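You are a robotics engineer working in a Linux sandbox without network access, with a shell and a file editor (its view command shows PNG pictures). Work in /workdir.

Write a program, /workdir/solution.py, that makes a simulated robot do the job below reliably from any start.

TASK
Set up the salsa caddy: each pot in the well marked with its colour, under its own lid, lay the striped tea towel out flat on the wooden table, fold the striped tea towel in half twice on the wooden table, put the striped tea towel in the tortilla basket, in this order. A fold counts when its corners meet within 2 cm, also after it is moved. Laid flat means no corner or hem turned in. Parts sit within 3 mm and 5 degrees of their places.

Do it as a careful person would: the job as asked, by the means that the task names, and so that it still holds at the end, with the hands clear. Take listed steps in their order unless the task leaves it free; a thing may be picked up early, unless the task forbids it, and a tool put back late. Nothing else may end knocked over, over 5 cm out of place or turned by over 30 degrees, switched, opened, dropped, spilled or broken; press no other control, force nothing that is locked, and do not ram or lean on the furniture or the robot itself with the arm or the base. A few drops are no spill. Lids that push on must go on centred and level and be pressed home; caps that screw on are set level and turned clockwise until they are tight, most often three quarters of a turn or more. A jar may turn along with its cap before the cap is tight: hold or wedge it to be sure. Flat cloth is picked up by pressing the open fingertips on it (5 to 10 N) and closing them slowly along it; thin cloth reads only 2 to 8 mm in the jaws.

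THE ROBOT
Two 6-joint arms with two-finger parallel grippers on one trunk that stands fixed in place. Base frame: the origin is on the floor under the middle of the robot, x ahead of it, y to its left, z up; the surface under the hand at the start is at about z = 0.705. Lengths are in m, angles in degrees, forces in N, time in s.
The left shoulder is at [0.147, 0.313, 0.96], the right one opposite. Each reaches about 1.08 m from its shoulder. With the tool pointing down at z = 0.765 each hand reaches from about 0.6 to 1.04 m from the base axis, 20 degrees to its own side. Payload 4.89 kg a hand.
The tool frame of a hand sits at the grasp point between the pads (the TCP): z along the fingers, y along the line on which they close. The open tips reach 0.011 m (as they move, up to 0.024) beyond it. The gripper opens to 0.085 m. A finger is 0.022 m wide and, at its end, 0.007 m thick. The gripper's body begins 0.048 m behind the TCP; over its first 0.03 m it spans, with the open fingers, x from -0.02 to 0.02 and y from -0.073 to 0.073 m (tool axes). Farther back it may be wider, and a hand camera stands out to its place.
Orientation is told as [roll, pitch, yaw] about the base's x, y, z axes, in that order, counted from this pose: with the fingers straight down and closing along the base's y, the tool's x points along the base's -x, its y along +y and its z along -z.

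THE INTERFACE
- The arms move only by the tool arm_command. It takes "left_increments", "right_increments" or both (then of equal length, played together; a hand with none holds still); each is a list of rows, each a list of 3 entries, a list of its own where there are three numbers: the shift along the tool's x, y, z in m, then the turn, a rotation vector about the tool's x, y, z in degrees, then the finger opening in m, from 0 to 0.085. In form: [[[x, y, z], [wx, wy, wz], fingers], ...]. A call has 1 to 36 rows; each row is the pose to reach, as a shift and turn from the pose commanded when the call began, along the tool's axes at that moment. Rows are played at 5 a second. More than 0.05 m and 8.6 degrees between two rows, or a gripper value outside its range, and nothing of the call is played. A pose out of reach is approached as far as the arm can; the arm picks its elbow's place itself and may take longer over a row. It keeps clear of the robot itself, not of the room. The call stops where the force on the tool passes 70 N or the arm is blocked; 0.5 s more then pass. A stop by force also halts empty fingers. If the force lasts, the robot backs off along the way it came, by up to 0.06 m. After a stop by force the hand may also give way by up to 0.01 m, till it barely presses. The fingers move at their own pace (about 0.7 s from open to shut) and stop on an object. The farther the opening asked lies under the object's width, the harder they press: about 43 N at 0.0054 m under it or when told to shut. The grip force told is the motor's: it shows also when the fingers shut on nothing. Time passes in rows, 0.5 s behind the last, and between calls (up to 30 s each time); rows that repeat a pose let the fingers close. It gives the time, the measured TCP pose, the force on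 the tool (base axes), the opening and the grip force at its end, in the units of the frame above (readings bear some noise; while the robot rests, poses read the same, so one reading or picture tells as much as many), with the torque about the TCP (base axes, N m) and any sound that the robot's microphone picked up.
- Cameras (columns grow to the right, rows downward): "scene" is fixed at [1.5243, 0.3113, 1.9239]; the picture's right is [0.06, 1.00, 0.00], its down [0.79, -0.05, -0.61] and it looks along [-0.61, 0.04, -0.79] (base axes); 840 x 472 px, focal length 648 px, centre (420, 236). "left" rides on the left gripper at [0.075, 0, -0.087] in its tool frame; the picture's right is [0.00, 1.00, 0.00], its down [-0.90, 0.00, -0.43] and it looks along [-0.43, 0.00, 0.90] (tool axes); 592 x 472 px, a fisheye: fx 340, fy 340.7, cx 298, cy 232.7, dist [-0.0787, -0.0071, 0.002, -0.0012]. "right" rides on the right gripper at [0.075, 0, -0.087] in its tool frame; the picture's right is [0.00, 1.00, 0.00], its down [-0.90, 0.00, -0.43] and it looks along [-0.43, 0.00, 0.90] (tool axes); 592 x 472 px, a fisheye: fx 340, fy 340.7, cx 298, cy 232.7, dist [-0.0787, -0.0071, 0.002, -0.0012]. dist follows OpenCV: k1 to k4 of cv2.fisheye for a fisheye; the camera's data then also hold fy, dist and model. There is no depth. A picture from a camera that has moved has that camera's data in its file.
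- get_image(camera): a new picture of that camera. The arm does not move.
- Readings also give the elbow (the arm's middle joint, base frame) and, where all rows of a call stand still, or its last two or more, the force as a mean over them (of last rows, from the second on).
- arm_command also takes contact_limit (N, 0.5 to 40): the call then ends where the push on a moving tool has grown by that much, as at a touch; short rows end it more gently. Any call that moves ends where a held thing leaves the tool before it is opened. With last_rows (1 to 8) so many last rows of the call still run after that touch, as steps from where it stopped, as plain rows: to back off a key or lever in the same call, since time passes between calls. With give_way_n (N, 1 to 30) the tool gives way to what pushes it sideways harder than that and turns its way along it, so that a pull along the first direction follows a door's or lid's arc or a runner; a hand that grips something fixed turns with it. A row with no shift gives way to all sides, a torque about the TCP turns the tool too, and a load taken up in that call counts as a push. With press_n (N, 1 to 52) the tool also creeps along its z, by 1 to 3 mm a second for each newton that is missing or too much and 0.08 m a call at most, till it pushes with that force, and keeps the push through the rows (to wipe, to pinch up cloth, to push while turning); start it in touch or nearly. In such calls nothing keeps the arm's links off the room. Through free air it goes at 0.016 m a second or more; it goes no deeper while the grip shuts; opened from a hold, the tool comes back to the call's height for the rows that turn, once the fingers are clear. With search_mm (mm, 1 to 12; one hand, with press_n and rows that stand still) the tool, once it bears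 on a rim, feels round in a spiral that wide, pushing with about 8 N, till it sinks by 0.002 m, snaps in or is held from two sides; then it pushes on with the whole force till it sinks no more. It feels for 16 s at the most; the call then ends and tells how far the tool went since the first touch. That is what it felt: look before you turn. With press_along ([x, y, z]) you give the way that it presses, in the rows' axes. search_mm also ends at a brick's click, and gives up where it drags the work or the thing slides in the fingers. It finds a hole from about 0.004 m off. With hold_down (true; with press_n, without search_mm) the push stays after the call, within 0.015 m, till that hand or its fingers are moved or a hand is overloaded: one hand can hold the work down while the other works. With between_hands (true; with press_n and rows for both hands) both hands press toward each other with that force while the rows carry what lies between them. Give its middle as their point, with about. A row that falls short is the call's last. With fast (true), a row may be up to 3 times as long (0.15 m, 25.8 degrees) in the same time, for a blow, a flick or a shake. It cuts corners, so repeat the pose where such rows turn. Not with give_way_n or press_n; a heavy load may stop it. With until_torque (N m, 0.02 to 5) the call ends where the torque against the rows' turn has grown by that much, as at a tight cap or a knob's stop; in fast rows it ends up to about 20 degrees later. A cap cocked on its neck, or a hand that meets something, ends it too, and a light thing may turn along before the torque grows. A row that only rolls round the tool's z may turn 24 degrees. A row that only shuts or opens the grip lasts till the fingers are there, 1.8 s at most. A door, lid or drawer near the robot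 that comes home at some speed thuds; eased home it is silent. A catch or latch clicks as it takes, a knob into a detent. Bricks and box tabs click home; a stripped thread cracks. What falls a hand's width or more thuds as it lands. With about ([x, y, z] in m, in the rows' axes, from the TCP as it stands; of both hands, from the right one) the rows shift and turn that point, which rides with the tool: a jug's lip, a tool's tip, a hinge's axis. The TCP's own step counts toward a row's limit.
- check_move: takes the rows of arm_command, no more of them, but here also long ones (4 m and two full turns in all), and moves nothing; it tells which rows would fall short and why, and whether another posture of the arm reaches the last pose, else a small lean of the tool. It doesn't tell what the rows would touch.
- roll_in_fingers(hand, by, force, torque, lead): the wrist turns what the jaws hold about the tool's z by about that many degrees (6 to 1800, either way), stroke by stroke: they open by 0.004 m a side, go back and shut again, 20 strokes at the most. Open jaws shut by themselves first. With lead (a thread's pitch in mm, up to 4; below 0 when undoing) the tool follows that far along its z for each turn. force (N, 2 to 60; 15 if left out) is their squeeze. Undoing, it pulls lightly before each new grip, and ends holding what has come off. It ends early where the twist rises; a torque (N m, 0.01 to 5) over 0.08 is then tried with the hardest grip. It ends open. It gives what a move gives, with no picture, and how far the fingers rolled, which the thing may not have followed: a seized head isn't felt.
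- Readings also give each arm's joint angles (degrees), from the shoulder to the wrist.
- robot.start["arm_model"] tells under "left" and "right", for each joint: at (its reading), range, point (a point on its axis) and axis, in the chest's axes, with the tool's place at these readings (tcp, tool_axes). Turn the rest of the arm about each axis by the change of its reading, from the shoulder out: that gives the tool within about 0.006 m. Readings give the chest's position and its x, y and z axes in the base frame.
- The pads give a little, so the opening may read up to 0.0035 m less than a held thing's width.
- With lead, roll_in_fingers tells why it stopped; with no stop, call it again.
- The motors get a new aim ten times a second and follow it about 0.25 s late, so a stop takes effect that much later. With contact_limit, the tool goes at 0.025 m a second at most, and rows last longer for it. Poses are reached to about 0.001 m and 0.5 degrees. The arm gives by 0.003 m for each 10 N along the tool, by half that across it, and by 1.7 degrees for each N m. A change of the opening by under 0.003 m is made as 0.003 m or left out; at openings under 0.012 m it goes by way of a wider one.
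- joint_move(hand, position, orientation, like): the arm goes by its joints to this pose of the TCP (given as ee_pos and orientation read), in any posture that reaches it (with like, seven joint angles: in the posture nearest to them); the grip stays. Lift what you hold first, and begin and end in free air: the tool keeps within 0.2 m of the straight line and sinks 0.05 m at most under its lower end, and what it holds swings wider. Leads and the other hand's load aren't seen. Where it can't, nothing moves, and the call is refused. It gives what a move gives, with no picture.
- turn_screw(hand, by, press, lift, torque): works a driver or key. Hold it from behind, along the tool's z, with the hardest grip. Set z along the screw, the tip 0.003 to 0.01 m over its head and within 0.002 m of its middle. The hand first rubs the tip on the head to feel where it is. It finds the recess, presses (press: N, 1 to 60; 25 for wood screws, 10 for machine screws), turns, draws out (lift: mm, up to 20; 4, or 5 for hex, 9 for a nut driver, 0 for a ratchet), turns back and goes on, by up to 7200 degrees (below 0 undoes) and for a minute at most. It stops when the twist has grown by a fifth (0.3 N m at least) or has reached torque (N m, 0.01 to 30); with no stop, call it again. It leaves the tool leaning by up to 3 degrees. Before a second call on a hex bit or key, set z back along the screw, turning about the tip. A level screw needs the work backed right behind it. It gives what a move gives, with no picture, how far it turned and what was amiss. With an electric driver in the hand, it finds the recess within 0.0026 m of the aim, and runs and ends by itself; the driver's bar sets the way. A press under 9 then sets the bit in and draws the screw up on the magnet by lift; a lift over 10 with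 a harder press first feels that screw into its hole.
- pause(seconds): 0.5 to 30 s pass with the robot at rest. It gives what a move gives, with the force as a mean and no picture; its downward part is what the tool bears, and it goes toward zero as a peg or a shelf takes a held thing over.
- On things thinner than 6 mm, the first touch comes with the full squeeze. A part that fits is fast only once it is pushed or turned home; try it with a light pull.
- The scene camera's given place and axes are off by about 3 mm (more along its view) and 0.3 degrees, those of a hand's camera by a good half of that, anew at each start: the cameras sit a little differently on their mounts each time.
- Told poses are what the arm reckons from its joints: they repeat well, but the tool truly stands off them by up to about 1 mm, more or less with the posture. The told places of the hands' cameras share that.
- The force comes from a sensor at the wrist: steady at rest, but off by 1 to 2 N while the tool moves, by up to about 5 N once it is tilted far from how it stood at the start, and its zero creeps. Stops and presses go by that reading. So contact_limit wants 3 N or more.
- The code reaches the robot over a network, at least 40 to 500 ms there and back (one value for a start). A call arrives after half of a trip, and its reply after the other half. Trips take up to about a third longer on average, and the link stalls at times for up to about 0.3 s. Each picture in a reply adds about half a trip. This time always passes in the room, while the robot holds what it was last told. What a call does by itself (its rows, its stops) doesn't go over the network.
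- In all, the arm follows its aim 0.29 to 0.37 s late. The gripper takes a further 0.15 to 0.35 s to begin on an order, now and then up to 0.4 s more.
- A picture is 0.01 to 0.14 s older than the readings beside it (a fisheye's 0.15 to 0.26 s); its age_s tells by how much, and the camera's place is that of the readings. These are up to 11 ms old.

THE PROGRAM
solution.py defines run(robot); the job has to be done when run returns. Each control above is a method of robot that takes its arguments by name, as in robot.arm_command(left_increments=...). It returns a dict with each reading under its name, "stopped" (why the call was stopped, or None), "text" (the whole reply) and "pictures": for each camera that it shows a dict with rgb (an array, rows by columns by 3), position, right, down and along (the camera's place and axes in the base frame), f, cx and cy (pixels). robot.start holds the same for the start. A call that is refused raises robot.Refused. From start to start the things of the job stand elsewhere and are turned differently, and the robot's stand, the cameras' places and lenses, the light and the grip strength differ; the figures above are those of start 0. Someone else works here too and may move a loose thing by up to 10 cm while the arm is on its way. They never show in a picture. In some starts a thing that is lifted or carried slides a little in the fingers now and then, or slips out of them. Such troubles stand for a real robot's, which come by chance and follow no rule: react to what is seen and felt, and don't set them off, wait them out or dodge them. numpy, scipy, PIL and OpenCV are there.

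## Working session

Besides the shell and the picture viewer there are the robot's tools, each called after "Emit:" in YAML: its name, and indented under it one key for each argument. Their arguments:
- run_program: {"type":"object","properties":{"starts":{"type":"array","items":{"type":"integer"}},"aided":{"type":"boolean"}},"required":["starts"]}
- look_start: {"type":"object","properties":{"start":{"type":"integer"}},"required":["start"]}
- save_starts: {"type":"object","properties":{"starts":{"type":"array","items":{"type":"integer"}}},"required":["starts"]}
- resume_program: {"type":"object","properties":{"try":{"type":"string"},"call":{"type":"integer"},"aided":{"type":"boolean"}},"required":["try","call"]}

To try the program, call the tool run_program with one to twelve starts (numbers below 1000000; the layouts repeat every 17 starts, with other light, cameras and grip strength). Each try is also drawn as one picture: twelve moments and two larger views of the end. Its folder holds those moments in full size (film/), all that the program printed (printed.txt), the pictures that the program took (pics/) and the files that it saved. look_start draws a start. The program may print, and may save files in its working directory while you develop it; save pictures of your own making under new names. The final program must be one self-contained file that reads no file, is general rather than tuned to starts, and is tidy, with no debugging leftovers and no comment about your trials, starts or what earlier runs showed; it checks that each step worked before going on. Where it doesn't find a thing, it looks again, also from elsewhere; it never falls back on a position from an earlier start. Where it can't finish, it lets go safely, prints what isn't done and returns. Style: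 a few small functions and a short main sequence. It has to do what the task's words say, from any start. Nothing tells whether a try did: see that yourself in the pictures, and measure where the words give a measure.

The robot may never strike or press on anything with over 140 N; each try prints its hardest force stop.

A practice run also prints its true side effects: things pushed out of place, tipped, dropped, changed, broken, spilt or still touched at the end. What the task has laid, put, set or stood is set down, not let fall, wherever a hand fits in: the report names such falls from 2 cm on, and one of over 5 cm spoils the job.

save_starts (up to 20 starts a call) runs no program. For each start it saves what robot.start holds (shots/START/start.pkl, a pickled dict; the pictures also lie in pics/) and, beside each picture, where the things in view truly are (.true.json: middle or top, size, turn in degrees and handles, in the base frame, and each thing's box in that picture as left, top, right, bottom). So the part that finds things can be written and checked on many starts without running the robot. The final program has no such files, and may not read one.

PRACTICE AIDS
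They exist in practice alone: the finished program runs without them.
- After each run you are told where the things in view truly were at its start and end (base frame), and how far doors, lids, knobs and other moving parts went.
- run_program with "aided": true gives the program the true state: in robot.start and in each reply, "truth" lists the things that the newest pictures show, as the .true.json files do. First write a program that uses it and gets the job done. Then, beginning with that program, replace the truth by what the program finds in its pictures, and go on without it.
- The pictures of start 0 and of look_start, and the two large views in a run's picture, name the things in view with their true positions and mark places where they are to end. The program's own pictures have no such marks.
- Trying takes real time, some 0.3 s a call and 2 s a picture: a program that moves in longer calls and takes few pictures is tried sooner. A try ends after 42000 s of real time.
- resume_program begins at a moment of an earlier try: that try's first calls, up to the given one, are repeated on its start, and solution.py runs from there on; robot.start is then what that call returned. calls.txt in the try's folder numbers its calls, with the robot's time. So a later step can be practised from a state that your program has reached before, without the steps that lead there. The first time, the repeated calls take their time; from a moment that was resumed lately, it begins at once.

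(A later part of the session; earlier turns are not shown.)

```bash
cd /workdir && ls && ls src dev && wc -l src/*.py && cat src/10_geom.py src/20_arms.py
```

```text
build.py
dev
m.py
mock.py
montage.py
pics
runs
seq.py
shots
solution.py
src
start0
t1.py
t10.py
t11.py
t12.py
t13.py
t14.py
t15.py
t16.py
t17.py
t18.py
t19.py
t2.py
t20.py
t21.py
t22.py
t3.py
t4.py
t5.py
t6.py
t7.py
t8.py
t9.py
tr.py
v.py
viz
z.py
dev:
base.py
cam.py
cfg.py
data7.py
e1.py
e10.py
e11.py
e13.py
e14.py
e2.py
e20.py
e21.py
e22.py
e23.py
e24.py
e25.py
e26.py
e27.py
e28.py
e29.py
e3.py
e30.py
e31.py
e32.py
e4.py
e6.py
e7.py
e9.py
flat.py
full.py
kin.py
log.py
logs.py
old60.py
old_cloth.py
reach.py
x.py

src:
10_geom.py
20_arms.py
30_ware.py
40_salsa.py
50_see_towel.py
60_towel.py
70_main.py
  159 src/10_geom.py
  105 src/20_arms.py
  133 src/30_ware.py
  157 src/40_salsa.py
  197 src/50_see_towel.py
  335 src/60_towel.py
   18 src/70_main.py
 1104 total
"""Set up the salsa caddy, then spread, fold and stow the striped tea towel."""
from collections import Counter, namedtuple
from itertools import permutations, product

import cv2
import numpy as np
from scipy import ndimage
from scipy.optimize import least_squares
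from scipy.spatial.transform import Rotation

SIDE = {'left': 1, 'right': -1}
UP = np.array([0.0, 0.0, 1.0])
WOOD = np.array([1.32, 1.0, 0.745])


class GiveUp(Exception):
    """A step cannot be finished."""


# ---------------------------------------------------------------- geometry

def unit(v):
    return np.asarray(v, float) / (np.linalg.norm(v) + 1e-12)


def heading(v):
    return float(np.degrees(np.arctan2(v[1], v[0])))


def ray(angle):
    return np.array([np.cos(np.radians(angle)), np.sin(np.radians(angle))])


def wrap(angle, period=360.0, middle=0.0):
    return (angle - middle + period / 2) % period - period / 2 + middle


def at(xy, z):
    return np.array([xy[0], xy[1], z], float)


def turn(rotation_vector):
    return Rotation.from_rotvec(rotation_vector, degrees=True).as_matrix()


def lean_between(a, b):
    """The shortest turn from one direction to another, as a rotation vector."""
    return unit(np.cross(a, b)) * np.degrees(np.arctan2(np.linalg.norm(np.cross(a, b)), np.dot(a, b)))


def tool(yaw=0.0, roll=0.0, pitch=0.0):
    """Tool axes for an orientation as the robot tells it."""
    return Rotation.from_euler('xyz', [roll, pitch, yaw], degrees=True).as_matrix() @ np.diag([-1.0, 1.0, -1.0])


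def project(picture, points):
    """Pixels (column, row) of points of the base frame."""
    axes = np.array([picture['right'], picture['down'], picture['along']], float)
    local = (np.asarray(points, float) - picture['position']) @ axes.T
    across = np.hypot(local[..., 0], local[..., 1]) + 1e-9
    angle = np.minimum(np.arctan2(across, local[..., 2]), 1.35)
    if picture.get('model') == 'fisheye':
        radius = angle * np.polyval([*picture['dist'][::-1], 1.0], angle ** 2)
    else:
        radius = np.tan(angle)
    return np.stack([picture['cx'] + picture['f'] * radius * local[..., 0] / across,
                     picture['cy'] + picture.get('fy', picture['f']) * radius * local[..., 1] / across], -1)


def onto_level(picture, points, z):
    """Where the lines of sight through some points meet the level z."""
    eye = np.array(picture['position'], float)
    return eye[:2] + (points[..., :2] - eye[:2]) * ((z - eye[2]) / (points[..., 2:] - eye[2]))


def unhidden(picture, pixels):
    """Which pixels show the room rather than the camera's rim or the open fingers."""
    u, v = pixels[..., 0], pixels[..., 1]
    rows, columns = picture['rgb'].shape[:2]
    inside = (u > 1) & (v > 1) & (u < columns - 2) & (v < rows - 2)
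    if picture.get('model') != 'fisheye':
        return inside
    u, v = np.abs(u - picture['cx']), v - picture['cy']
    return inside & (np.hypot(u, v) < 292) & ((v < 34) | ((u < 88) & (v < 170)) | (v < 34 + 0.9 * (u - 160)) & (v < 95))


def colour_gains(picture):
    """The gains for red, green and blue that give the wood in a picture its usual hue."""
    r, g, b = picture['rgb'].reshape(-1, 3).T + 1.0
    wood = (r > np.maximum(110, 1.25 * b)) & (g < 250)
    if np.sum(wood & (r < 250)) < 2000:
        return np.ones(3)
    return WOOD / [np.median((r / g)[wood & (r < 250)]), 1, np.median((b / g)[wood])]


def balanced(picture, gains):
    """The picture without its colour cast; overexposed red is restored from green and blue as it would be on wood."""
    r, g, b = np.moveaxis(picture['rgb'] * gains, -1, 0)
    restored = np.minimum(g + np.clip(1.25 * (g - b), 0, 0.32 * g), 255)
    return dict(picture, rgb=np.float32(np.dstack([np.maximum(r, restored * (picture['rgb'][..., 0] > 250)), g, b]).clip(0, 255)))


def sample(picture, points):
    """Colours that a picture shows at a sheet of points, and where it shows any."""
    pixels = project(picture, points).astype(np.float32)
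    colours = cv2.remap(picture['rgb'], pixels[..., 0], pixels[..., 1], cv2.INTER_LINEAR)
    return colours.astype(np.float32) + 1, unhidden(picture, pixels)


class Grid:
    """A level raster: rows run along x, columns along y."""

    def __init__(self, x, y, cell):
        self.cell, self.origin = cell, np.array([x[0], y[0]])
        self.xy = np.stack(np.meshgrid(np.arange(*x, cell), np.arange(*y, cell), indexing='ij'), -1)

    @classmethod
    def around(cls, xy, half, cell):
        return cls((xy[0] - half, xy[0] + half), (xy[1] - half, xy[1] + half), cell)

    def points(self, z):
        return np.dstack([self.xy, np.full(self.xy.shape[:2], z)])

    def read(self, image, xy):
        index = (np.asarray(xy) - self.origin) / self.cell
        return ndimage.map_coordinates(image.astype(np.float32), np.moveaxis(np.atleast_2d(index), -1, 0), order=1)

    def blur(self, image, sigma):
        return ndimage.gaussian_filter(image.astype(np.float32), sigma / self.cell)

    def depth(self, mask):
        """The distance to the mask's border, negative outside it."""
        inside, outside = (cv2.distanceTransform(np.pad(m, 1, constant_values=edge).astype(np.uint8), cv2.DIST_L2, 5)
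                           for m, edge in ((mask, False), (~mask, True)))
        return (np.where(inside > 0, inside - 0.5, 0.5 - outside))[1:-1, 1:-1] * self.cell

    def border(self, mask):
        """Points along the mask's outer borders."""
        contours, _ = cv2.findContours(mask.astype(np.uint8), cv2.RETR_EXTERNAL, cv2.CHAIN_APPROX_NONE)
        return self.origin + np.vstack([c[:, 0, ::-1] for c in contours] + [np.zeros((0, 2))]) * self.cell

    def morph(self, mask, operation, diameter):
        size = int(round(diameter / self.cell)) | 1
        kernel = cv2.getStructuringElement(cv2.MORPH_ELLIPSE, (size, size))
        padded = np.pad(mask.astype(np.uint8), size)
        return cv2.morphologyEx(padded, operation, kernel)[size:-size, size:-size] > 0


def parts(mask):
    labels, count = ndimage.label(mask)
    return [labels == k for k in range(1, count + 1)]


def biggest(mask, weight=None):
    """The connected part of a mask that has the most weight."""
    labels, count = ndimage.label(mask)
    if not count:
        return mask
    return labels == 1 + np.argmax(ndimage.sum(mask if weight is None else weight, labels, range(1, count + 1)))


# ---------------------------------------------------------------- the arms

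OPEN = 0.085
To = namedtuple('To', 'position yaw opening lean', defaults=(None, None, None, None))
To.__doc__ = """A waypoint. What is None stays as it is; without a lean the hand leans just enough to reach."""


def lean_to_reach(hand, position):
    """The least outward lean (a rotation vector) that brings a position within the arm's reach."""
    outward = position[:2] - (0.06, 0.42 * SIDE[hand])
    radius = np.sqrt(max(outward @ outward - 0.134 ** 2, 0))
    for angle in range(0, 61):
        cos, sin = ray(angle)
        if np.hypot(radius - 0.242 * sin - 0.1 * cos, position[2] + 0.242 * cos - 0.1 * sin - 0.96) < 0.8:
            break
    return angle * at(ray(heading(outward) - 90), 0)


class Arms:
    """Plays waypoints on one arm or both and keeps the latest readings."""

    def __init__(self, robot):
        self.robot, self.now = robot, dict(robot.start)
        self.aim = {hand: self.measured(hand, min(self.opening(hand), OPEN)) for hand in SIDE}
        self.gains = {hand: colour_gains(robot.start['pictures'][hand]) for hand in SIDE}

    def position(self, hand):
        return np.array(self.now[hand + '_ee_pos'], float)

    def force(self, hand):
        return np.array(self.now[hand + '_ft_force'], float)

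    def moment(self, hand):
        return np.array(self.now[hand + '_moment'], float)

    def opening(self, hand):
        return self.now[hand + '_opening']

    def axes(self, hand):
        roll, pitch, yaw = self.now[hand + '_orientation']
        return tool(yaw, roll, pitch)

    def measured(self, hand, opening):
        """The pose that the arm must be aiming at, from where it stands and how hard it pushes."""
        axes = self.axes(hand)
        lean = lean_between(-UP, axes[:, 2])
        push = max(0.0, -self.force(hand) @ axes[:, 2])
        position = self.position(hand) + axes[:, 2] * 0.0003 * push * (push > 2.5)
        return To(position, heading(turn(-lean) @ -axes[:, 0]), opening, lean)

    def rows(self, ways, step):
        """The same number of poses for each hand, so that the hands pass their waypoints together."""
        rows, last = {hand: [] for hand in ways}, {hand: self.aim[hand] for hand in ways}
        for index in range(max(map(len, ways.values()))):
            goals, count = {}, 1
            for hand, way in ways.items():
                goal, old = way[index] if index < len(way) else To(), last[hand]
                if goal.position is not None and goal.lean is None:
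                    goal = goal._replace(lean=lean_to_reach(hand, np.asarray(goal.position)))
                goals[hand] = goal = To(*(o if g is None else np.asarray(g, float) for o, g in zip(old, goal)))
                angle = np.hypot(goal.yaw - old.yaw, np.linalg.norm(goal.lean - old.lean))
                count = max(count, int(np.ceil(max(np.linalg.norm(goal.position - old.position) / step, angle / 8))))
            for hand, goal in goals.items():
                rows[hand] += [To(*(o + (g - o) * k / count for o, g in zip(last[hand], goal)))
                               for k in range(1, count + 1)]
            last = goals
        return rows

    def increments(self, hand, poses):
        start = self.aim[hand]
        back = (turn(start.lean) @ tool(start.yaw)).T
        return [[(back @ (pose.position - start.position)).tolist(),
                 Rotation.from_matrix(back @ turn(pose.lean) @ tool(pose.yaw)).as_rotvec(degrees=True).tolist(),
                 float(np.clip(pose.opening, 0, OPEN))] for pose in poses]

    def move(self, ways, step=0.045, **options):
        """Play {hand: waypoints}; tells why the move stopped early, if it did."""
        rows = self.rows(ways, step)
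        for first in range(0, max(map(len, rows.values())), 36):
            part = {hand: poses[first:first + 36] for hand, poses in rows.items()}
            reply = self.robot.arm_command(**{hand + '_increments': self.increments(hand, poses)
                                              for hand, poses in part.items()}, **options)
            self.now.update(reply)
            stopped = reply['stopped']
            for hand, poses in part.items():
                found = self.measured(hand, poses[-1].opening)
                astray = np.linalg.norm(found.position - poses[-1].position)
                self.aim[hand] = found if astray > 0.0025 or reply['stopped'] or 'press_n' in options else poses[-1]
                if astray > 0.02 and not options:
                    stopped = stopped or 'fell short'
            if stopped:
                return stopped
        return None

    def toward(self, hand, position):
        """The waypoint that shifts the hand without turning it."""
        return To(position, lean=self.aim[hand].lean)

    def above(self, hand, rise):
        return self.toward(hand, self.aim[hand].position + rise * UP)

    def picture(self, hand):
        return balanced(self.robot.get_image(camera=hand)['pictures'][hand], self.gains[hand])
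```

```bash
cd /workdir && cat src/50_see_towel.py
```

```text
# ---------------------------------------------------------------- seeing the towel and its surroundings

LONG, WIDE = 0.434, 0.303
BASKET, BASKET_RIM = np.array([0.214, 0.278]), TABLE + 0.036
Box = namedtuple('Box', 'middle angle size')       # a level rectangle; size is along the angle and across it
Tip = namedtuple('Tip', 'point inward along across flaw bulk')
Tip.__doc__ = """A tip of the outline with its ways into the cloth. The flaw is under 1 for a flat corner of the towel;
the bulk is the share of its surroundings that the cloth covers."""
Hem = namedtuple('Hem', 'right left side')         # side is 1 if the cloth lies toward the robot


def warmth(rgb):
    """About 0 for white, 0.5 to 1 for wood, more for the stripes."""
    return ndimage.gaussian_filter(np.log(rgb[..., 0] / rgb[..., 2]), 0.6)


def corners_of(box):
    return box.middle + (np.array([(-1, -1), (1, -1), (1, 1), (-1, 1)]) * box.size / 2) @ [ray(box.angle), ray(box.angle + 90)]


def find_table_edge(picture):
    """The x at which the bright, warm table top begins."""
    x, y, _ = picture['position']
    grid = Grid((x - 0.135, x + 0.05), (y - 0.2, y + 0.2), 0.001)
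    rgb, seen = sample(picture, grid.points(TABLE))
    wood = warmth(rgb) + np.log(rgb[..., 0])
    steps = np.median((wood[6:] - wood[:-6]) * seen[:-6], 1)
    return grid.xy[3 + steps.argmax(), 0, 0] if steps.max() > 0.25 else None


def find_basket(picture, near):
    """The basket's opening, which is yellower than all around it, or None."""
    grid, best = Grid.around((0, 0), 0.3, 0.003), (0.05, None)
    inner, outer = (tuple(np.rint(size[::-1] / grid.cell).astype(int) | 1) for size in (BASKET, BASKET + 0.06))
    for angle in np.arange(-36, 37, 1.5):
        xy = near + grid.xy @ np.array([ray(angle), ray(angle + 90)])
        rgb, seen = sample(picture, np.dstack([xy, np.full(xy.shape[:2], BASKET_RIM)]))
        yellow = np.log(rgb[..., 1] ** 2 / rgb[..., 0] / rgb[..., 2])
        yellow = np.clip(yellow - np.median(yellow[seen]), -0.05, 0.25) * seen
        score = 2.5 * (cv2.blur(yellow, inner) - cv2.blur(yellow, outer))
        if score.max() > best[0]:
            best = score.max(), Box(xy[np.unravel_index(score.argmax(), score.shape)], angle, BASKET)
    return best[1]


class Cloth:
    """The towel's white bands in one steep picture, with the stripes between them."""

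    def __init__(self, picture, grid, z=TABLE + 0.002):
        rgb, seen = sample(picture, grid.points(z))
        self.grid, self.warm = grid, warmth(rgb)
        self.white = self.white_bands(rgb, seen)
        body = ndimage.binary_fill_holes(grid.morph(self.white, cv2.MORPH_CLOSE, 0.022))
        self.mask = body & grid.morph(biggest(grid.morph(body, cv2.MORPH_OPEN, 0.016)), cv2.MORPH_DILATE, 0.014)
        self.points, self.depth = grid.xy[self.mask], grid.depth(self.mask)
        self.area = len(self.points) * grid.cell ** 2
        rows, columns = np.gradient(grid.blur(self.warm, 0.002))
        self.grain = -(rows + 1j * columns) ** 2 * (self.depth > 0.004)      # twice the stripes' direction
        self.lay = np.arctan2(grid.blur(self.grain.imag, 0.01), grid.blur(self.grain.real, 0.01))
        self.white_depth = grid.depth(self.white & self.mask)

    def white_bands(self, rgb, seen):
        """Grow the surely white up to sharp edges; glare fades softly into the wood and so stays out."""
        grid, blue = self.grid, rgb[..., 2]
        ground = ndimage.grey_closing(self.warm, size=2 * [int(0.07 / grid.cell)])
        sure = seen & (ground - self.warm > 0.5) & (blue > 1.25 * np.median(blue[seen]))
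        sure &= biggest(grid.morph(grid.morph(sure, cv2.MORPH_CLOSE, 0.022), cv2.MORPH_OPEN, 0.02))
        if not sure.any():
            return sure
        excess, dim = self.warm - np.median(self.warm[sure]), blue / np.median(blue[sure])
        beside_edge = grid.morph(ndimage.gaussian_gradient_magnitude(self.warm, 1) > 0.07, cv2.MORPH_DILATE, 0.012)
        seeds = np.where(sure & beside_edge & (np.abs(excess) < 0.07), 1, 2 * (~seen | (np.abs(excess - 0.1) > 0.32) | (dim < 0.45)))
        image = np.uint8(np.clip(np.dstack([60 + 200 * excess, 100 * dim, 0 * dim]), 0, 255))
        labels = cv2.watershed(np.pad(image, ((1, 1), (1, 1), (0, 0))), np.pad(seeds.astype(np.int32), 1))[1:-1, 1:-1]
        return (labels == 1) | (labels < 0) & (excess < 0.35)

    def inside(self, xy):
        return self.grid.read(self.depth, xy)

    def tips(self):
        hull = cv2.approxPolyDP(cv2.convexHull(np.float32(1000 * self.points)), 6, True)[:, 0].astype(float) / 1000
        return [self.tip_at(point) for point in hull]

    def tip_at(self, point):
        """One of the towel's corners has two straight edges that meet squarely, one of them along the stripes."""
        distance = np.linalg.norm(self.grid.xy - point, axis=-1)
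        inward, bulk = unit(self.grid.xy[self.mask & (distance < 0.05)].mean(0) - point), self.mask[distance < 0.05].mean()
        grain = self.grain[distance < 0.08].sum()
        rim = self.grid.xy[self.mask & self.white & (self.depth < self.grid.cell) & (distance > 0.02) & (distance < 0.08)]
        edges = [rim[side * (rim - point) @ ray(heading(inward) + 90) > 0] for side in (1, -1)]
        if min(map(len, edges)) < 10:
            return Tip(point, inward, inward, inward, 9.0, bulk)
        ways, normals = np.array([np.linalg.svd(edge - edge.mean(0))[2] for edge in edges]).swapaxes(0, 1)
        apex = np.linalg.lstsq(normals, [edge.mean(0) @ normal for edge, normal in zip(edges, normals)], rcond=None)[0]
        along, across = sorted((way * np.sign(way @ inward) for way in ways), key=lambda way: abs(wrap(2 * heading(way) - np.degrees(np.angle(grain)))))
        flaw = max(np.linalg.norm(self.points - apex, axis=1).min() / 0.008, abs(along @ across) / 0.25,
                   max(np.std(edge @ normal) for edge, normal in zip(edges, normals)) / 0.0027,
                   abs(wrap(2 * heading(along) - np.degrees(np.angle(grain)))) / 25)
        return Tip(apex if flaw < 2 else point, inward, along, across, flaw, bulk)

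    def pinch_spot(self, point, angles, margin):
        """The place nearest to a point where both fingertips rest on cloth, and the line along which they close."""
        spots = Grid.around(point, 0.09, 0.002).xy.reshape(-1, 2)
        best = (np.inf, None, None)
        for angle in angles:
            tips = np.array(list(product((-0.0235, 0, 0.0235), (-0.008, 0.008)))) @ [ray(angle), ray(angle + 90)]
            cost = np.linalg.norm(spots - point, axis=1) + 5 * np.maximum(margin - self.inside(spots[:, None] + tips).min(1), 0)
            best = min(best, (cost.min(), spots[cost.argmin()], angle), key=lambda choice: choice[0])
        return best[1:]

    def stripes(self, xy, reach=0.04):
        """The heading of the stripes about a point."""
        return np.degrees(np.angle(self.grain[np.linalg.norm(self.grid.xy - xy, axis=-1) < reach].sum())) / 2

    def parallel(self, angle):
        """1 where the stripes run at this heading, -1 where they run across it."""
        return np.cos(self.lay - np.radians(2 * angle))

    def long_bands(self):
        """The middle lines, from right to left, of the white bands that show for nearly the towel's length."""
        across, along = np.moveaxis(Grid((-0.24, 0.24), (-0.3, 0.3), 0.003).xy[..., None], 2, 0)
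        runs, bands = [], []
        for angle, bend in product(range(30, 151, 3), (-0.5, 0, 0.5)):
            xy = self.points.mean(0) + along * ray(angle) + (across + bend * along ** 2) * ray(angle + 90)
            inside = self.grid.read(np.minimum(1000 * self.white_depth - 1.5, self.parallel(angle) - 0.3), xy) > 0
            labels, _ = ndimage.label(inside, [[0, 0, 0], [1, 1, 1], [0, 0, 0]])
            runs += [xy[run][0] for run in ndimage.find_objects(labels) if run[1].stop - run[1].start > 112]
        for run in sorted(runs, key=len, reverse=True):
            if all(np.linalg.norm(band - run[len(run) // 2], axis=1).min() > 0.025 for band in bands):
                shifts = np.outer(np.linspace(-0.016, 0.016, 17), ray(heading(run[-1] - run[0]) + 90))
                middle = shifts[self.grid.read(self.white_depth, run[:, None] + shifts).argmax(1)]
                bands.append(run + ndimage.median_filter(middle, (21, 1)))
        return bands

    def long_hems(self):
        """Where to pinch the long hems that lie on top, the best first: in their outermost white band, near its ends."""
        hems, tips = [], self.tips()
        for band in self.long_bands():
            angle = heading(band[-1] - band[0])
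            across, neighbour = ray(angle + 90), (self.parallel(angle) > 0.6) & (self.white_depth > 0.009)
            beside = [self.grid.read(neighbour, band + np.array([0.04, 0.05])[:, None, None] * side * across).max(0).mean() for side in (1, -1)]
            if min(beside) > 0.3 or max(beside) < 0.45:
                continue
            side, spots, merit = np.sign(beside[0] - beside[1]), [], 0.003 * len(band)
            for end, inward in ((band[0], ray(angle)), (band[-1], -ray(angle))):
                spot = end + 0.03 * inward - 0.014 * side * across
                tip = min(tips, key=lambda tip: np.linalg.norm(tip.point - end))
                if np.linalg.norm(tip.point - end) < 0.06:
                    spot += inward * min((tip.point - end) @ inward, 0)
                    merit += 0.03 * (2 - min(tip.flaw, 2))
                spots.append(self.pinch_spot(spot, [angle], 0.004)[0])
            hems.append((merit, Hem(*spots, side)))
        return [hem for _, hem in sorted(hems, key=lambda pair: -pair[0])]

    def box(self):
        """The least rectangle around the outline, its first size more along x."""
        middle, size, angle = cv2.minAreaRect(np.float32(1000 * self.points))
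        return Box(np.array(middle) / 1000, wrap(angle, 90), np.array(size)[::1 if abs(wrap(angle, 180)) < 45 else -1] / 1000)

    def corners(self):
        """The tips nearest to the corners of the box."""
        return [self.tip_at(self.points[np.linalg.norm(self.points - xy, axis=1).argmin()]) for xy in corners_of(self.box())]

    def unevenness(self):
        """Under 1 if the towel lies flat: it has its full size, and no corner or hem is turned in."""
        corners = self.corners()
        a, b, c, d = (corner.point for corner in corners)
        sides = np.linalg.norm([b - a, c - d, d - a, c - b], axis=1)
        return max(*(corner.flaw for corner in corners), *np.abs(sides - (WIDE, WIDE, LONG, LONG)) / 0.016,
                   (1 - self.area / WIDE / LONG) / 0.04)

    def measures(self, size):
        """Whether the outline is a well filled rectangle of about this size."""
        found = self.box().size if self.area else np.zeros(2)
        return np.abs(found - size - (0, 0.008)).max() < 0.022 and self.area > 0.9 * found.prod()

    def dog_ears(self):
        """The corners of the box that a towel which otherwise lies flat leaves bare."""
        if not self.measures((WIDE, LONG)):
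            return []
        return [xy for xy, tip in zip(corners_of(self.box()), self.corners())
                if tip.flaw > 1.15 and 0.007 < np.linalg.norm(self.points - xy, axis=1).min() < 0.04]

    def halving_line(self, angle, inset):
        """Two points, near its ends, of the line that runs at about an angle and halves the cloth."""
        axes = np.array([ray(angle), ray(angle + 90)])
        along, across = axes @ self.points.T
        core = along[np.abs(across - across.mean()) < 0.04]
        return np.array([(end, (np.max(section) + np.min(section)) / 2) for end in (core.min() + inset, core.max() - inset)
                         for section in [across[np.abs(along - end) < 0.022]]]) @ axes

    def toward_orange_hem(self):
        """Of the flat towel's long hems one is orange and so not in the mask; the white bands lie more to that side."""
        way = ray(self.box().angle)
        return way * np.sign(way @ (self.grid.xy[self.mask & self.white].mean(0) - self.points.mean(0)))
```

```bash
cd /workdir && cat src/60_towel.py src/70_main.py
```

```text
# ---------------------------------------------------------------- handling the towel

PINCH, TOUCH = 0.04, TABLE + 0.026          # the opening for a pinch; the TCP's height with the fingertips on the table
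OTHER = {'left': 'right', 'right': 'left'}


class Lost(Exception):
    """The towel is not where, or not as, it should be."""


class Towel:
    """Works on the towel in the room between the table's edge, the caddy and the basket."""

    def __init__(self, arms, caddy):
        wells = np.array(list(caddy.wells.values()))
        self.arms, self.holding, self.basket = arms, set(), None
        self.edge, self.y = wells[:, 0].mean() - 0.14, wells[:, 1].min() - 0.33

    # looking

    def aside(self, hand):
        return To(at((self.edge + 0.12, self.y + 0.42 * SIDE[hand]), 1.08), 0, OPEN)

    def view(self, xy, z=TABLE + 0.455, yaw=0):
        self.arms.move({'left': [To(at(xy, z), yaw, OPEN)], 'right': [self.aside('right')]})
        return self.arms.picture('left')

    def room(self):
        return Grid((self.edge, self.edge + 0.36), (self.y - 0.275, self.y + 0.275), 0.002)

    def look(self):
        """The towel on the table; it is fetched there if it lies in the basket."""
        for shift in ((0, 0), (0, 0), (0.05, 0.1), (0.05, -0.1)):
            cloth = Cloth(self.view(np.add((self.edge + 0.175, self.y), shift)), self.room())
            if cloth.area > 0.008:
                return cloth
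            self.fetch(self.look_in_basket())
        raise GiveUp('the towel is not to be seen')

    def look_in_basket(self):
        middle = self.basket.middle
        return Cloth(self.view(middle - (0.04, 0), TABLE + 0.4), Grid.around(middle, 0.2, 0.002), TABLE + 0.01)

    def fold_line(self, cloth, angle, inset):
        """Look again with the camera turned round, which cancels its errors; gives both ends of the halving line."""
        again = Cloth(self.view(cloth.box().middle, yaw=150), self.room())
        if abs(again.area - cloth.area) > 0.1 * cloth.area:
            raise Lost
        lines = [view.halving_line(view.box().angle + angle, inset) for view in (cloth, again)]
        return np.mean(lines, 0) if np.abs(lines[0] - lines[1]).max() < 0.015 else lines[1]

    def find_edge(self):
        for shift in (0, -0.08, 0.08):
            edge = find_table_edge(self.view((self.edge + 0.175 + shift, self.y)))
            if edge:
                return edge + 0.004
        raise GiveUp("the table's edge is not to be seen")

    def find_basket(self):
        for shift in ((0, 0), (-0.05, 0.15), (-0.05, -0.15)):
            near = np.add((self.edge + 0.46, self.y + 0.07), shift)
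            basket = find_basket(self.view(near - (0.04, 0), TABLE + 0.345), near)
            if basket:
                return basket._replace(middle=basket.middle + 0.006)
        raise GiveUp('the tortilla basket is not to be seen')

    def make_room(self):
        """Square the basket up and ease it back a little if the towel would not fit before it."""
        self.edge, self.basket, arms = self.find_edge(), self.find_basket(), self.arms
        for _ in range(2):
            basket = self.basket
            if corners_of(basket)[:, 0].min() > self.edge + WIDE + 0.06:
                break
            wall = (BASKET[1] + 0.006) / 2
            grasp = at(basket.middle + wall * ray(basket.angle + 90), TABLE + 0.04)
            goal = at(basket.middle + (np.clip(self.edge + 0.495 - basket.middle[0], 0, 0.035), wall), grasp[2])
            arms.move({'left': [To(grasp + 0.1 * UP, basket.angle, 0.055), To(grasp + 0.035 * UP)]})
            if not arms.move({'left': [To(grasp)]}, step=0.005, contact_limit=5):
                arms.move({'left': [To(opening=0.002)]})
                if 0.003 < arms.opening('left') < 0.02:
                    arms.move({'left': [To(goal, 0)]}, step=0.008)
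                arms.move({'left': [To(opening=0.04)]})
            arms.move({'left': [arms.above('left', 0.08)]})
            self.basket = self.find_basket()

    # taking hold, carrying and letting go

    def holds(self, hand):
        return self.arms.opening(hand) > 0.0004

    def carry(self, ways, step=0.035):
        if self.arms.move(ways, step) or not all(map(self.holds, self.holding)):
            raise Lost

    def pinch(self, spots, draw=0.0, force=6, opening=PINCH):
        """Gather cloth at {hand: waypoint}; meanwhile the hands may draw inward, so that the inner fingers stay put."""
        arms = self.arms
        self.carry({hand: [spot._replace(position=at(spot.position, TOUCH + rise), opening=opening) for rise in (0.13, 0.04)]
                    for hand, spot in spots.items()}, 0.045)
        arms.move({hand: [arms.above(hand, -0.048)] for hand in spots}, step=0.005, contact_limit=4)
        if max(arms.position(hand)[2] for hand in spots) < TOUCH + 0.022:
            arms.move({hand: [To(), To()] for hand in spots}, press_n=force)
            arms.move({hand: [arms.toward(hand, arms.aim[hand].position - draw * SIDE[hand] * at(ray(spot.yaw + 90), 0))._replace(opening=0.012)]
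                       for hand, spot in spots.items()}, step=0.004, press_n=force)
            arms.move({hand: [arms.above(hand, 0.003)._replace(opening=0)] for hand in spots})
        arms.move({hand: [arms.above(hand, 0.03)] for hand in spots}, step=0.015)
        self.holding |= {hand for hand in spots if self.holds(hand) and arms.aim[hand].opening == 0}
        return self.holding >= set(spots)

    def abreast(self, span, *way, opening=None):
        """Waypoints (distance from the table's edge, height) for both hands, side by side."""
        return {hand: [To(at((max(self.edge + x, 0.31), self.y + span / 2 * side), TOUCH + rise), 0, opening) for x, rise in way]
                for hand, side in SIDE.items()}

    def stretch(self, height, most):
        """Hold the towel up between the hands and part them till it is taut; gives the span."""
        def span():
            return np.linalg.norm(self.arms.position('left') - self.arms.position('right'))
        self.carry(self.abreast(np.clip(span() - 0.015, 0.17, most), (0.18, height)))
        self.arms.move(self.abreast(most, (0.18, height)), step=0.005, contact_limit=3)
        if not all(map(self.holds, SIDE)):
            raise Lost
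        print('   SPAN', r3(span() - 0.004))
        return span() - 0.004

    def spread(self, span, way, x):
        """Draw the stretched towel down onto the table. The pinched ends land moving inward, so that no tip
        gets under them, and the opening fingers stroke them out again."""
        self.carry(self.abreast(span, *way, (x, 0.025)), 0.03)
        self.carry(self.abreast(span - 0.04, (x + np.copysign(0.02, way[-1][0] - x), 0.002)), 0.008)
        self.arms.move({hand: [To()] + out for hand, out in self.abreast(span + PINCH + 0.012, (x, 0.002), opening=PINCH).items()},
                       step=0.006, press_n=3)
        self.rise()

    def rise(self):
        self.arms.move({hand: [self.arms.above(hand, 0.09)] for hand in self.holding})
        self.holding = set()

    def let_go(self, hands):
        arms = self.arms
        for hand in hands:
            arms.move({hand: [To(opening=PINCH), arms.above(hand, max(0.9 - arms.position(hand)[2], 0)), self.aside(hand)]})
        self.holding -= set(hands)

    def put_down(self):
        """Lay whatever is still held down in the middle of the room and let go."""
        arms = self.arms
        self.holding = set(filter(self.holds, self.holding))
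        self.let_go(sorted(set(SIDE) - self.holding))
        if self.holding:
            way = ((0.1, 1.0), (0.17, TOUCH + 0.015)) if len(self.holding) == 2 else ((-0.08, 1.15), (0.17, TOUCH + 0.015))
            arms.move({hand: [To(at((self.edge + 0.16, self.y + y * SIDE[hand]), z), 0) for y, z in way] for hand in self.holding})
            arms.move({hand: [To(opening=PINCH)] for hand in self.holding})
            self.rise()

    def fetch(self, cloth):
        """Bring the towel from the basket back onto the table."""
        if cloth.area > 0.004:
            if self.pinch({'left': To(cloth.pinch_spot(self.basket.middle, [90], 0.008)[0], 0)}):
                self.arms.move({'left': [To(at(self.basket.middle, TABLE + 0.42))]})
            self.put_down()

    # laying it out flat

    def take_tip(self, cloth, tip, hand, attempt):
        """Pinch along the stripes or across them: a slanting pinch would crease the corner into a dog-ear."""
        angles = wrap(cloth.stripes(tip.point + 0.03 * tip.inward) + np.array([0, 90]), 180, heading(tip.inward))
        yaws = sorted(wrap(angles + 90 * SIDE[hand]), key=abs)
        yaws = [wrap(yaws[0], 180) if abs(yaws[0]) > 130 else yaws[0]] + [yaw for yaw in yaws[1:] if abs(yaw) < 110]
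        xy, angle = cloth.pinch_spot(tip.point + 0.033 * tip.inward, np.add(yaws, 90), 0.004 + 0.003 * attempt)
        return self.pinch({hand: To(xy, angle - 90)}, force=6 + attempt)

    def take_tail(self, holder):
        """Let the towel hang from one hand, trail its lowest corner over the table and take that with the other hand."""
        hand, side, arms = OTHER[holder], SIDE[holder], self.arms
        start, path = np.array([self.edge + 0.08, self.y - 0.13 * side]), np.array([0.17, 0.35 * side])
        self.carry({holder: [arms.above(holder, 0.15), To(at(start, TOUCH + 0.53), 0), To(), To()], hand: [self.aside(hand)]}, 0.045)
        self.carry({holder: [To(at(start + share * path, TOUCH + rise)) for share, rise in ((0.3, 0.36), (0.75, 0.34), (1, 0.22))]}, 0.03)
        for attempt in range(3):
            self.carry({hand: [To(at(start + (0.1, 0.03 * side), TABLE + 0.32), 0, OPEN)]}, 0.045)
            cloth = Cloth(arms.picture(hand), self.room())
            tip = cloth.area > 0.003 and min(cloth.tips(), key=lambda tip: unit(path) @ tip.point + 0.01 * np.clip(tip.flaw, 1, 3))
            if not tip or np.linalg.norm(tip.point - arms.position(holder)[:2]) < 0.2:
                self.carry({holder: [To(arms.aim[holder].position + (0.02, 0.015 * side, -0.07))]})
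            elif self.take_tip(cloth, tip, hand, attempt):
                return
        raise Lost

    def open_up(self, cloth, attempt):
        """Stretch the towel between opposite corners and lay it down, which brings a long hem to the top."""
        tips = sorted(cloth.tips(), key=lambda tip: np.clip(tip.flaw, 1, 2) + 3 * tip.bulk)
        tip = tips[attempt // 2 % len(tips)]
        holder = 'right' if tip.point[1] < cloth.points[:, 1].mean() else 'left'
        self.arms.move({OTHER[holder]: [self.aside(OTHER[holder])]})
        if not self.take_tip(cloth, tip, holder, attempt % 2):
            raise Lost
        self.take_tail(holder)
        self.spread(self.stretch(0.31, 0.45), [(0.4, 0.3)], 0.07)

    def lay_by_hem(self, hem):
        """Lift the towel by the ends of a long hem and draw it onto the table again, the same face up."""
        if not self.pinch({hand: To(getattr(hem, hand), heading(hem.left - hem.right) - 90) for hand in SIDE}, draw=0.017):
            raise Lost
        high = WIDE + 0.04
        span = self.stretch(high, LONG - 0.06)
        if hem.side > 0:
            self.spread(span, [(-0.04, high), (-0.04, high - 0.14)], WIDE + 0.002)
        else:
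            self.spread(span, [(WIDE + 0.15, high)], 0.048)

    def stroke_out(self, cloth, corner):
        """Push a turned-in corner outward with the closed fingertips."""
        outward = unit(np.sign(corner - cloth.box().middle)) @ [ray(cloth.box().angle), ray(cloth.box().angle + 90)]
        hand = 'left' if outward[1] > 0 else 'right'
        start, yaw = corner - 0.07 * outward, wrap(heading(outward) - 90, 180)
        self.carry({hand: [To(at(start, TOUCH + rise), yaw, 0) for rise in (0.13, 0.005)], OTHER[hand]: [self.aside(OTHER[hand])]})
        self.arms.move({hand: [To(at(corner, TOUCH + 0.003))]}, step=0.005, contact_limit=5)
        self.arms.move({hand: [self.arms.above(hand, 0.09)]})

    def flatten(self):
        passes, failures, stroked = 0, 0, False
        for _ in range(40):
            cloth = self.look()
            print('LOOK', r3([cloth.area / LONG / WIDE, cloth.unevenness()], 2), r3([c.flaw for c in cloth.corners()], 1), r3(cloth.box().size))
            if cloth.unevenness() < 1.15:
                return cloth
            ears, hems = cloth.dog_ears(), cloth.long_hems()
            try:
                if ears and not stroked:
                    print('DO stroke', len(ears))
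                    stroked = True
                    for corner in ears:
                        self.stroke_out(cloth, corner)
                elif hems and passes < 4 and failures < 2:
                    print('DO hem', hems[0].side)
                    passes, stroked = passes + 1, False
                    self.lay_by_hem(hems[failures % len(hems)])
                else:
                    print('DO open')
                    passes, stroked = 0, False
                    self.open_up(cloth, failures)
                failures = 0
            except Lost:
                print('LOST')
                failures += 1
                self.put_down()
        raise GiveUp('the towel does not lie flat')

    # folding and stowing

    def trail(self, ends, way, length, floor=TOUCH, push=0.035):
        """Let the towel hang from its pinched fold, lay it down behind the hands, and push the fold over on leaving."""
        def ways(*steps):
            return {hand: [end._replace(position=at(end.position + ahead * way, floor + rise)) for ahead, rise in steps]
                    for hand, end in ends.items()}
        arms, high = self.arms, length + 0.03
        self.carry({hand: [arms.above(hand, floor + high - arms.position(hand)[2])] for hand in ends}, 0.025)
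        self.carry(ways(*4 * [(-length - 0.07, high)]), 0.025)
        self.carry(ways((-0.025, 0.025), (0, 0.008)), 0.02)
        arms.move({hand: [To(opening=0.02)] for hand in ends})
        arms.move(ways((push, 0.008)), step=0.012)
        self.rise()

    def take_fold(self, spots, **options):
        """Pinch the towel for a fold; a failed pinch is undone on the spot."""
        if self.pinch(spots, **options):
            return True
        self.arms.move({hand: [self.arms.above(hand, -0.025)] for hand in spots}, step=0.015)
        self.let_go(spots)
        return False

    def fold_lengthwise(self, cloth):
        """Lift the towel by both ends of its long middle line, so that the halves hang together."""
        right, left = self.fold_line(cloth, 90, 0.022) + 0.003 * cloth.toward_orange_hem()
        angle, half = heading(left - right), np.linalg.norm(left - right) / 2
        if self.take_fold({'left': To(left, angle), 'right': To(right, angle - 180)}):
            ends = {hand: To(np.array([self.edge + 0.07, self.y + side * half]), 90 * side) for hand, side in SIDE.items()}
            self.trail(ends, ray(180), WIDE / 2)

    def fold_across(self, cloth):
        """The same by the short middle line, with the hands one behind the other and leaning apart."""
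        near, far = self.fold_line(cloth, 0, 0.015)
        angle, half = heading(far - near), np.linalg.norm(far - near) / 2

        def hands(middle, angle):
            return {hand: To(middle + side * half * ray(angle), angle, None, side * 20 * at(ray(angle + 90), 0))
                    for hand, side in SIDE.items()}
        if self.take_fold(hands((near + far) / 2, angle), force=8):
            self.trail(hands(np.array([self.edge + 0.125, self.y + 0.06]), 0), ray(90), LONG / 2)

    def stow(self, cloth):
        """Sweep the last fold up against the inner finger, which pins all layers, and lay the towel into the basket."""
        box = cloth.box()
        if self.take_fold({'left': To(box.middle + 0.107 * ray(box.angle + 90), box.angle)}, draw=0.022, opening=0.056):
            way = ray(self.basket.angle + 90)
            self.trail({'left': To(self.basket.middle + 0.09 * way, self.basket.angle)}, way, LONG / 2, TOUCH + 0.005, 0.02)
            return True
        return False

    def repeat(self, step, cloth, before, after):
        """Make a fold, again if the pinch failed, and check the shape that it leaves."""
        for _ in range(3):
            step(cloth)
            cloth = self.look()
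            print('FOLDED', step.__name__, r3(cloth.box().size), r3(cloth.area / cloth.box().size.prod(), 2))
            if cloth.measures(after):
                return cloth
            if not cloth.measures(before):
                break
        raise Lost

    def put_away(self):
        """Fold the flat towel twice and stow it; begin again from the flat towel whenever that goes wrong."""
        for _ in range(6):
            try:
                cloth = self.repeat(self.fold_lengthwise, self.flatten(), (WIDE, LONG), (WIDE / 2, LONG))
                cloth = self.repeat(self.fold_across, cloth, (WIDE / 2, LONG), (WIDE / 2, LONG / 2))
                for _ in range(3):
                    self.basket = self.find_basket()
                    if self.stow(cloth):
                        break
                    cloth = self.look()
                    if not cloth.measures((WIDE / 2, LONG / 2)):
                        raise Lost
                cloth = self.look_in_basket()
                print('FOLDED stow', r3(cloth.box().size), r3(cloth.area / cloth.box().size.prod(), 2), r3(cloth.box().middle - self.basket.middle))
                if cloth.measures((WIDE / 2, LONG / 2)) and np.linalg.norm(cloth.box().middle - self.basket.middle) < 0.035:
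                    return
                self.fetch(cloth)
            except Lost:
                print('LOST FOLD')
                self.put_down()
        raise GiveUp('the towel is not folded and in the basket')


# ---------------------------------------------------------------- the job

def run(robot):
    arms, todo = Arms(robot), ['set up the salsa caddy', 'lay out, fold and stow the tea towel']
    try:
        arms.move({'right': [To([0.45, -0.25, 1.1], 0)], 'left': [To([0.575, 0.58, 1.05], 0)]})
        salsa = Salsa(arms)
        salsa.set_up()
        todo.pop(0)
        towel = Towel(arms, salsa.caddy)
        towel.make_room()
        towel.put_away()
        print('The job is done.')
    except GiveUp as reason:
        print(f"Stopped because {reason}. Not done: {'; '.join(todo)}.")
    arms.move({hand: [arms.above(hand, max(1.05 - arms.position(hand)[2], 0))] for hand in SIDE})
```

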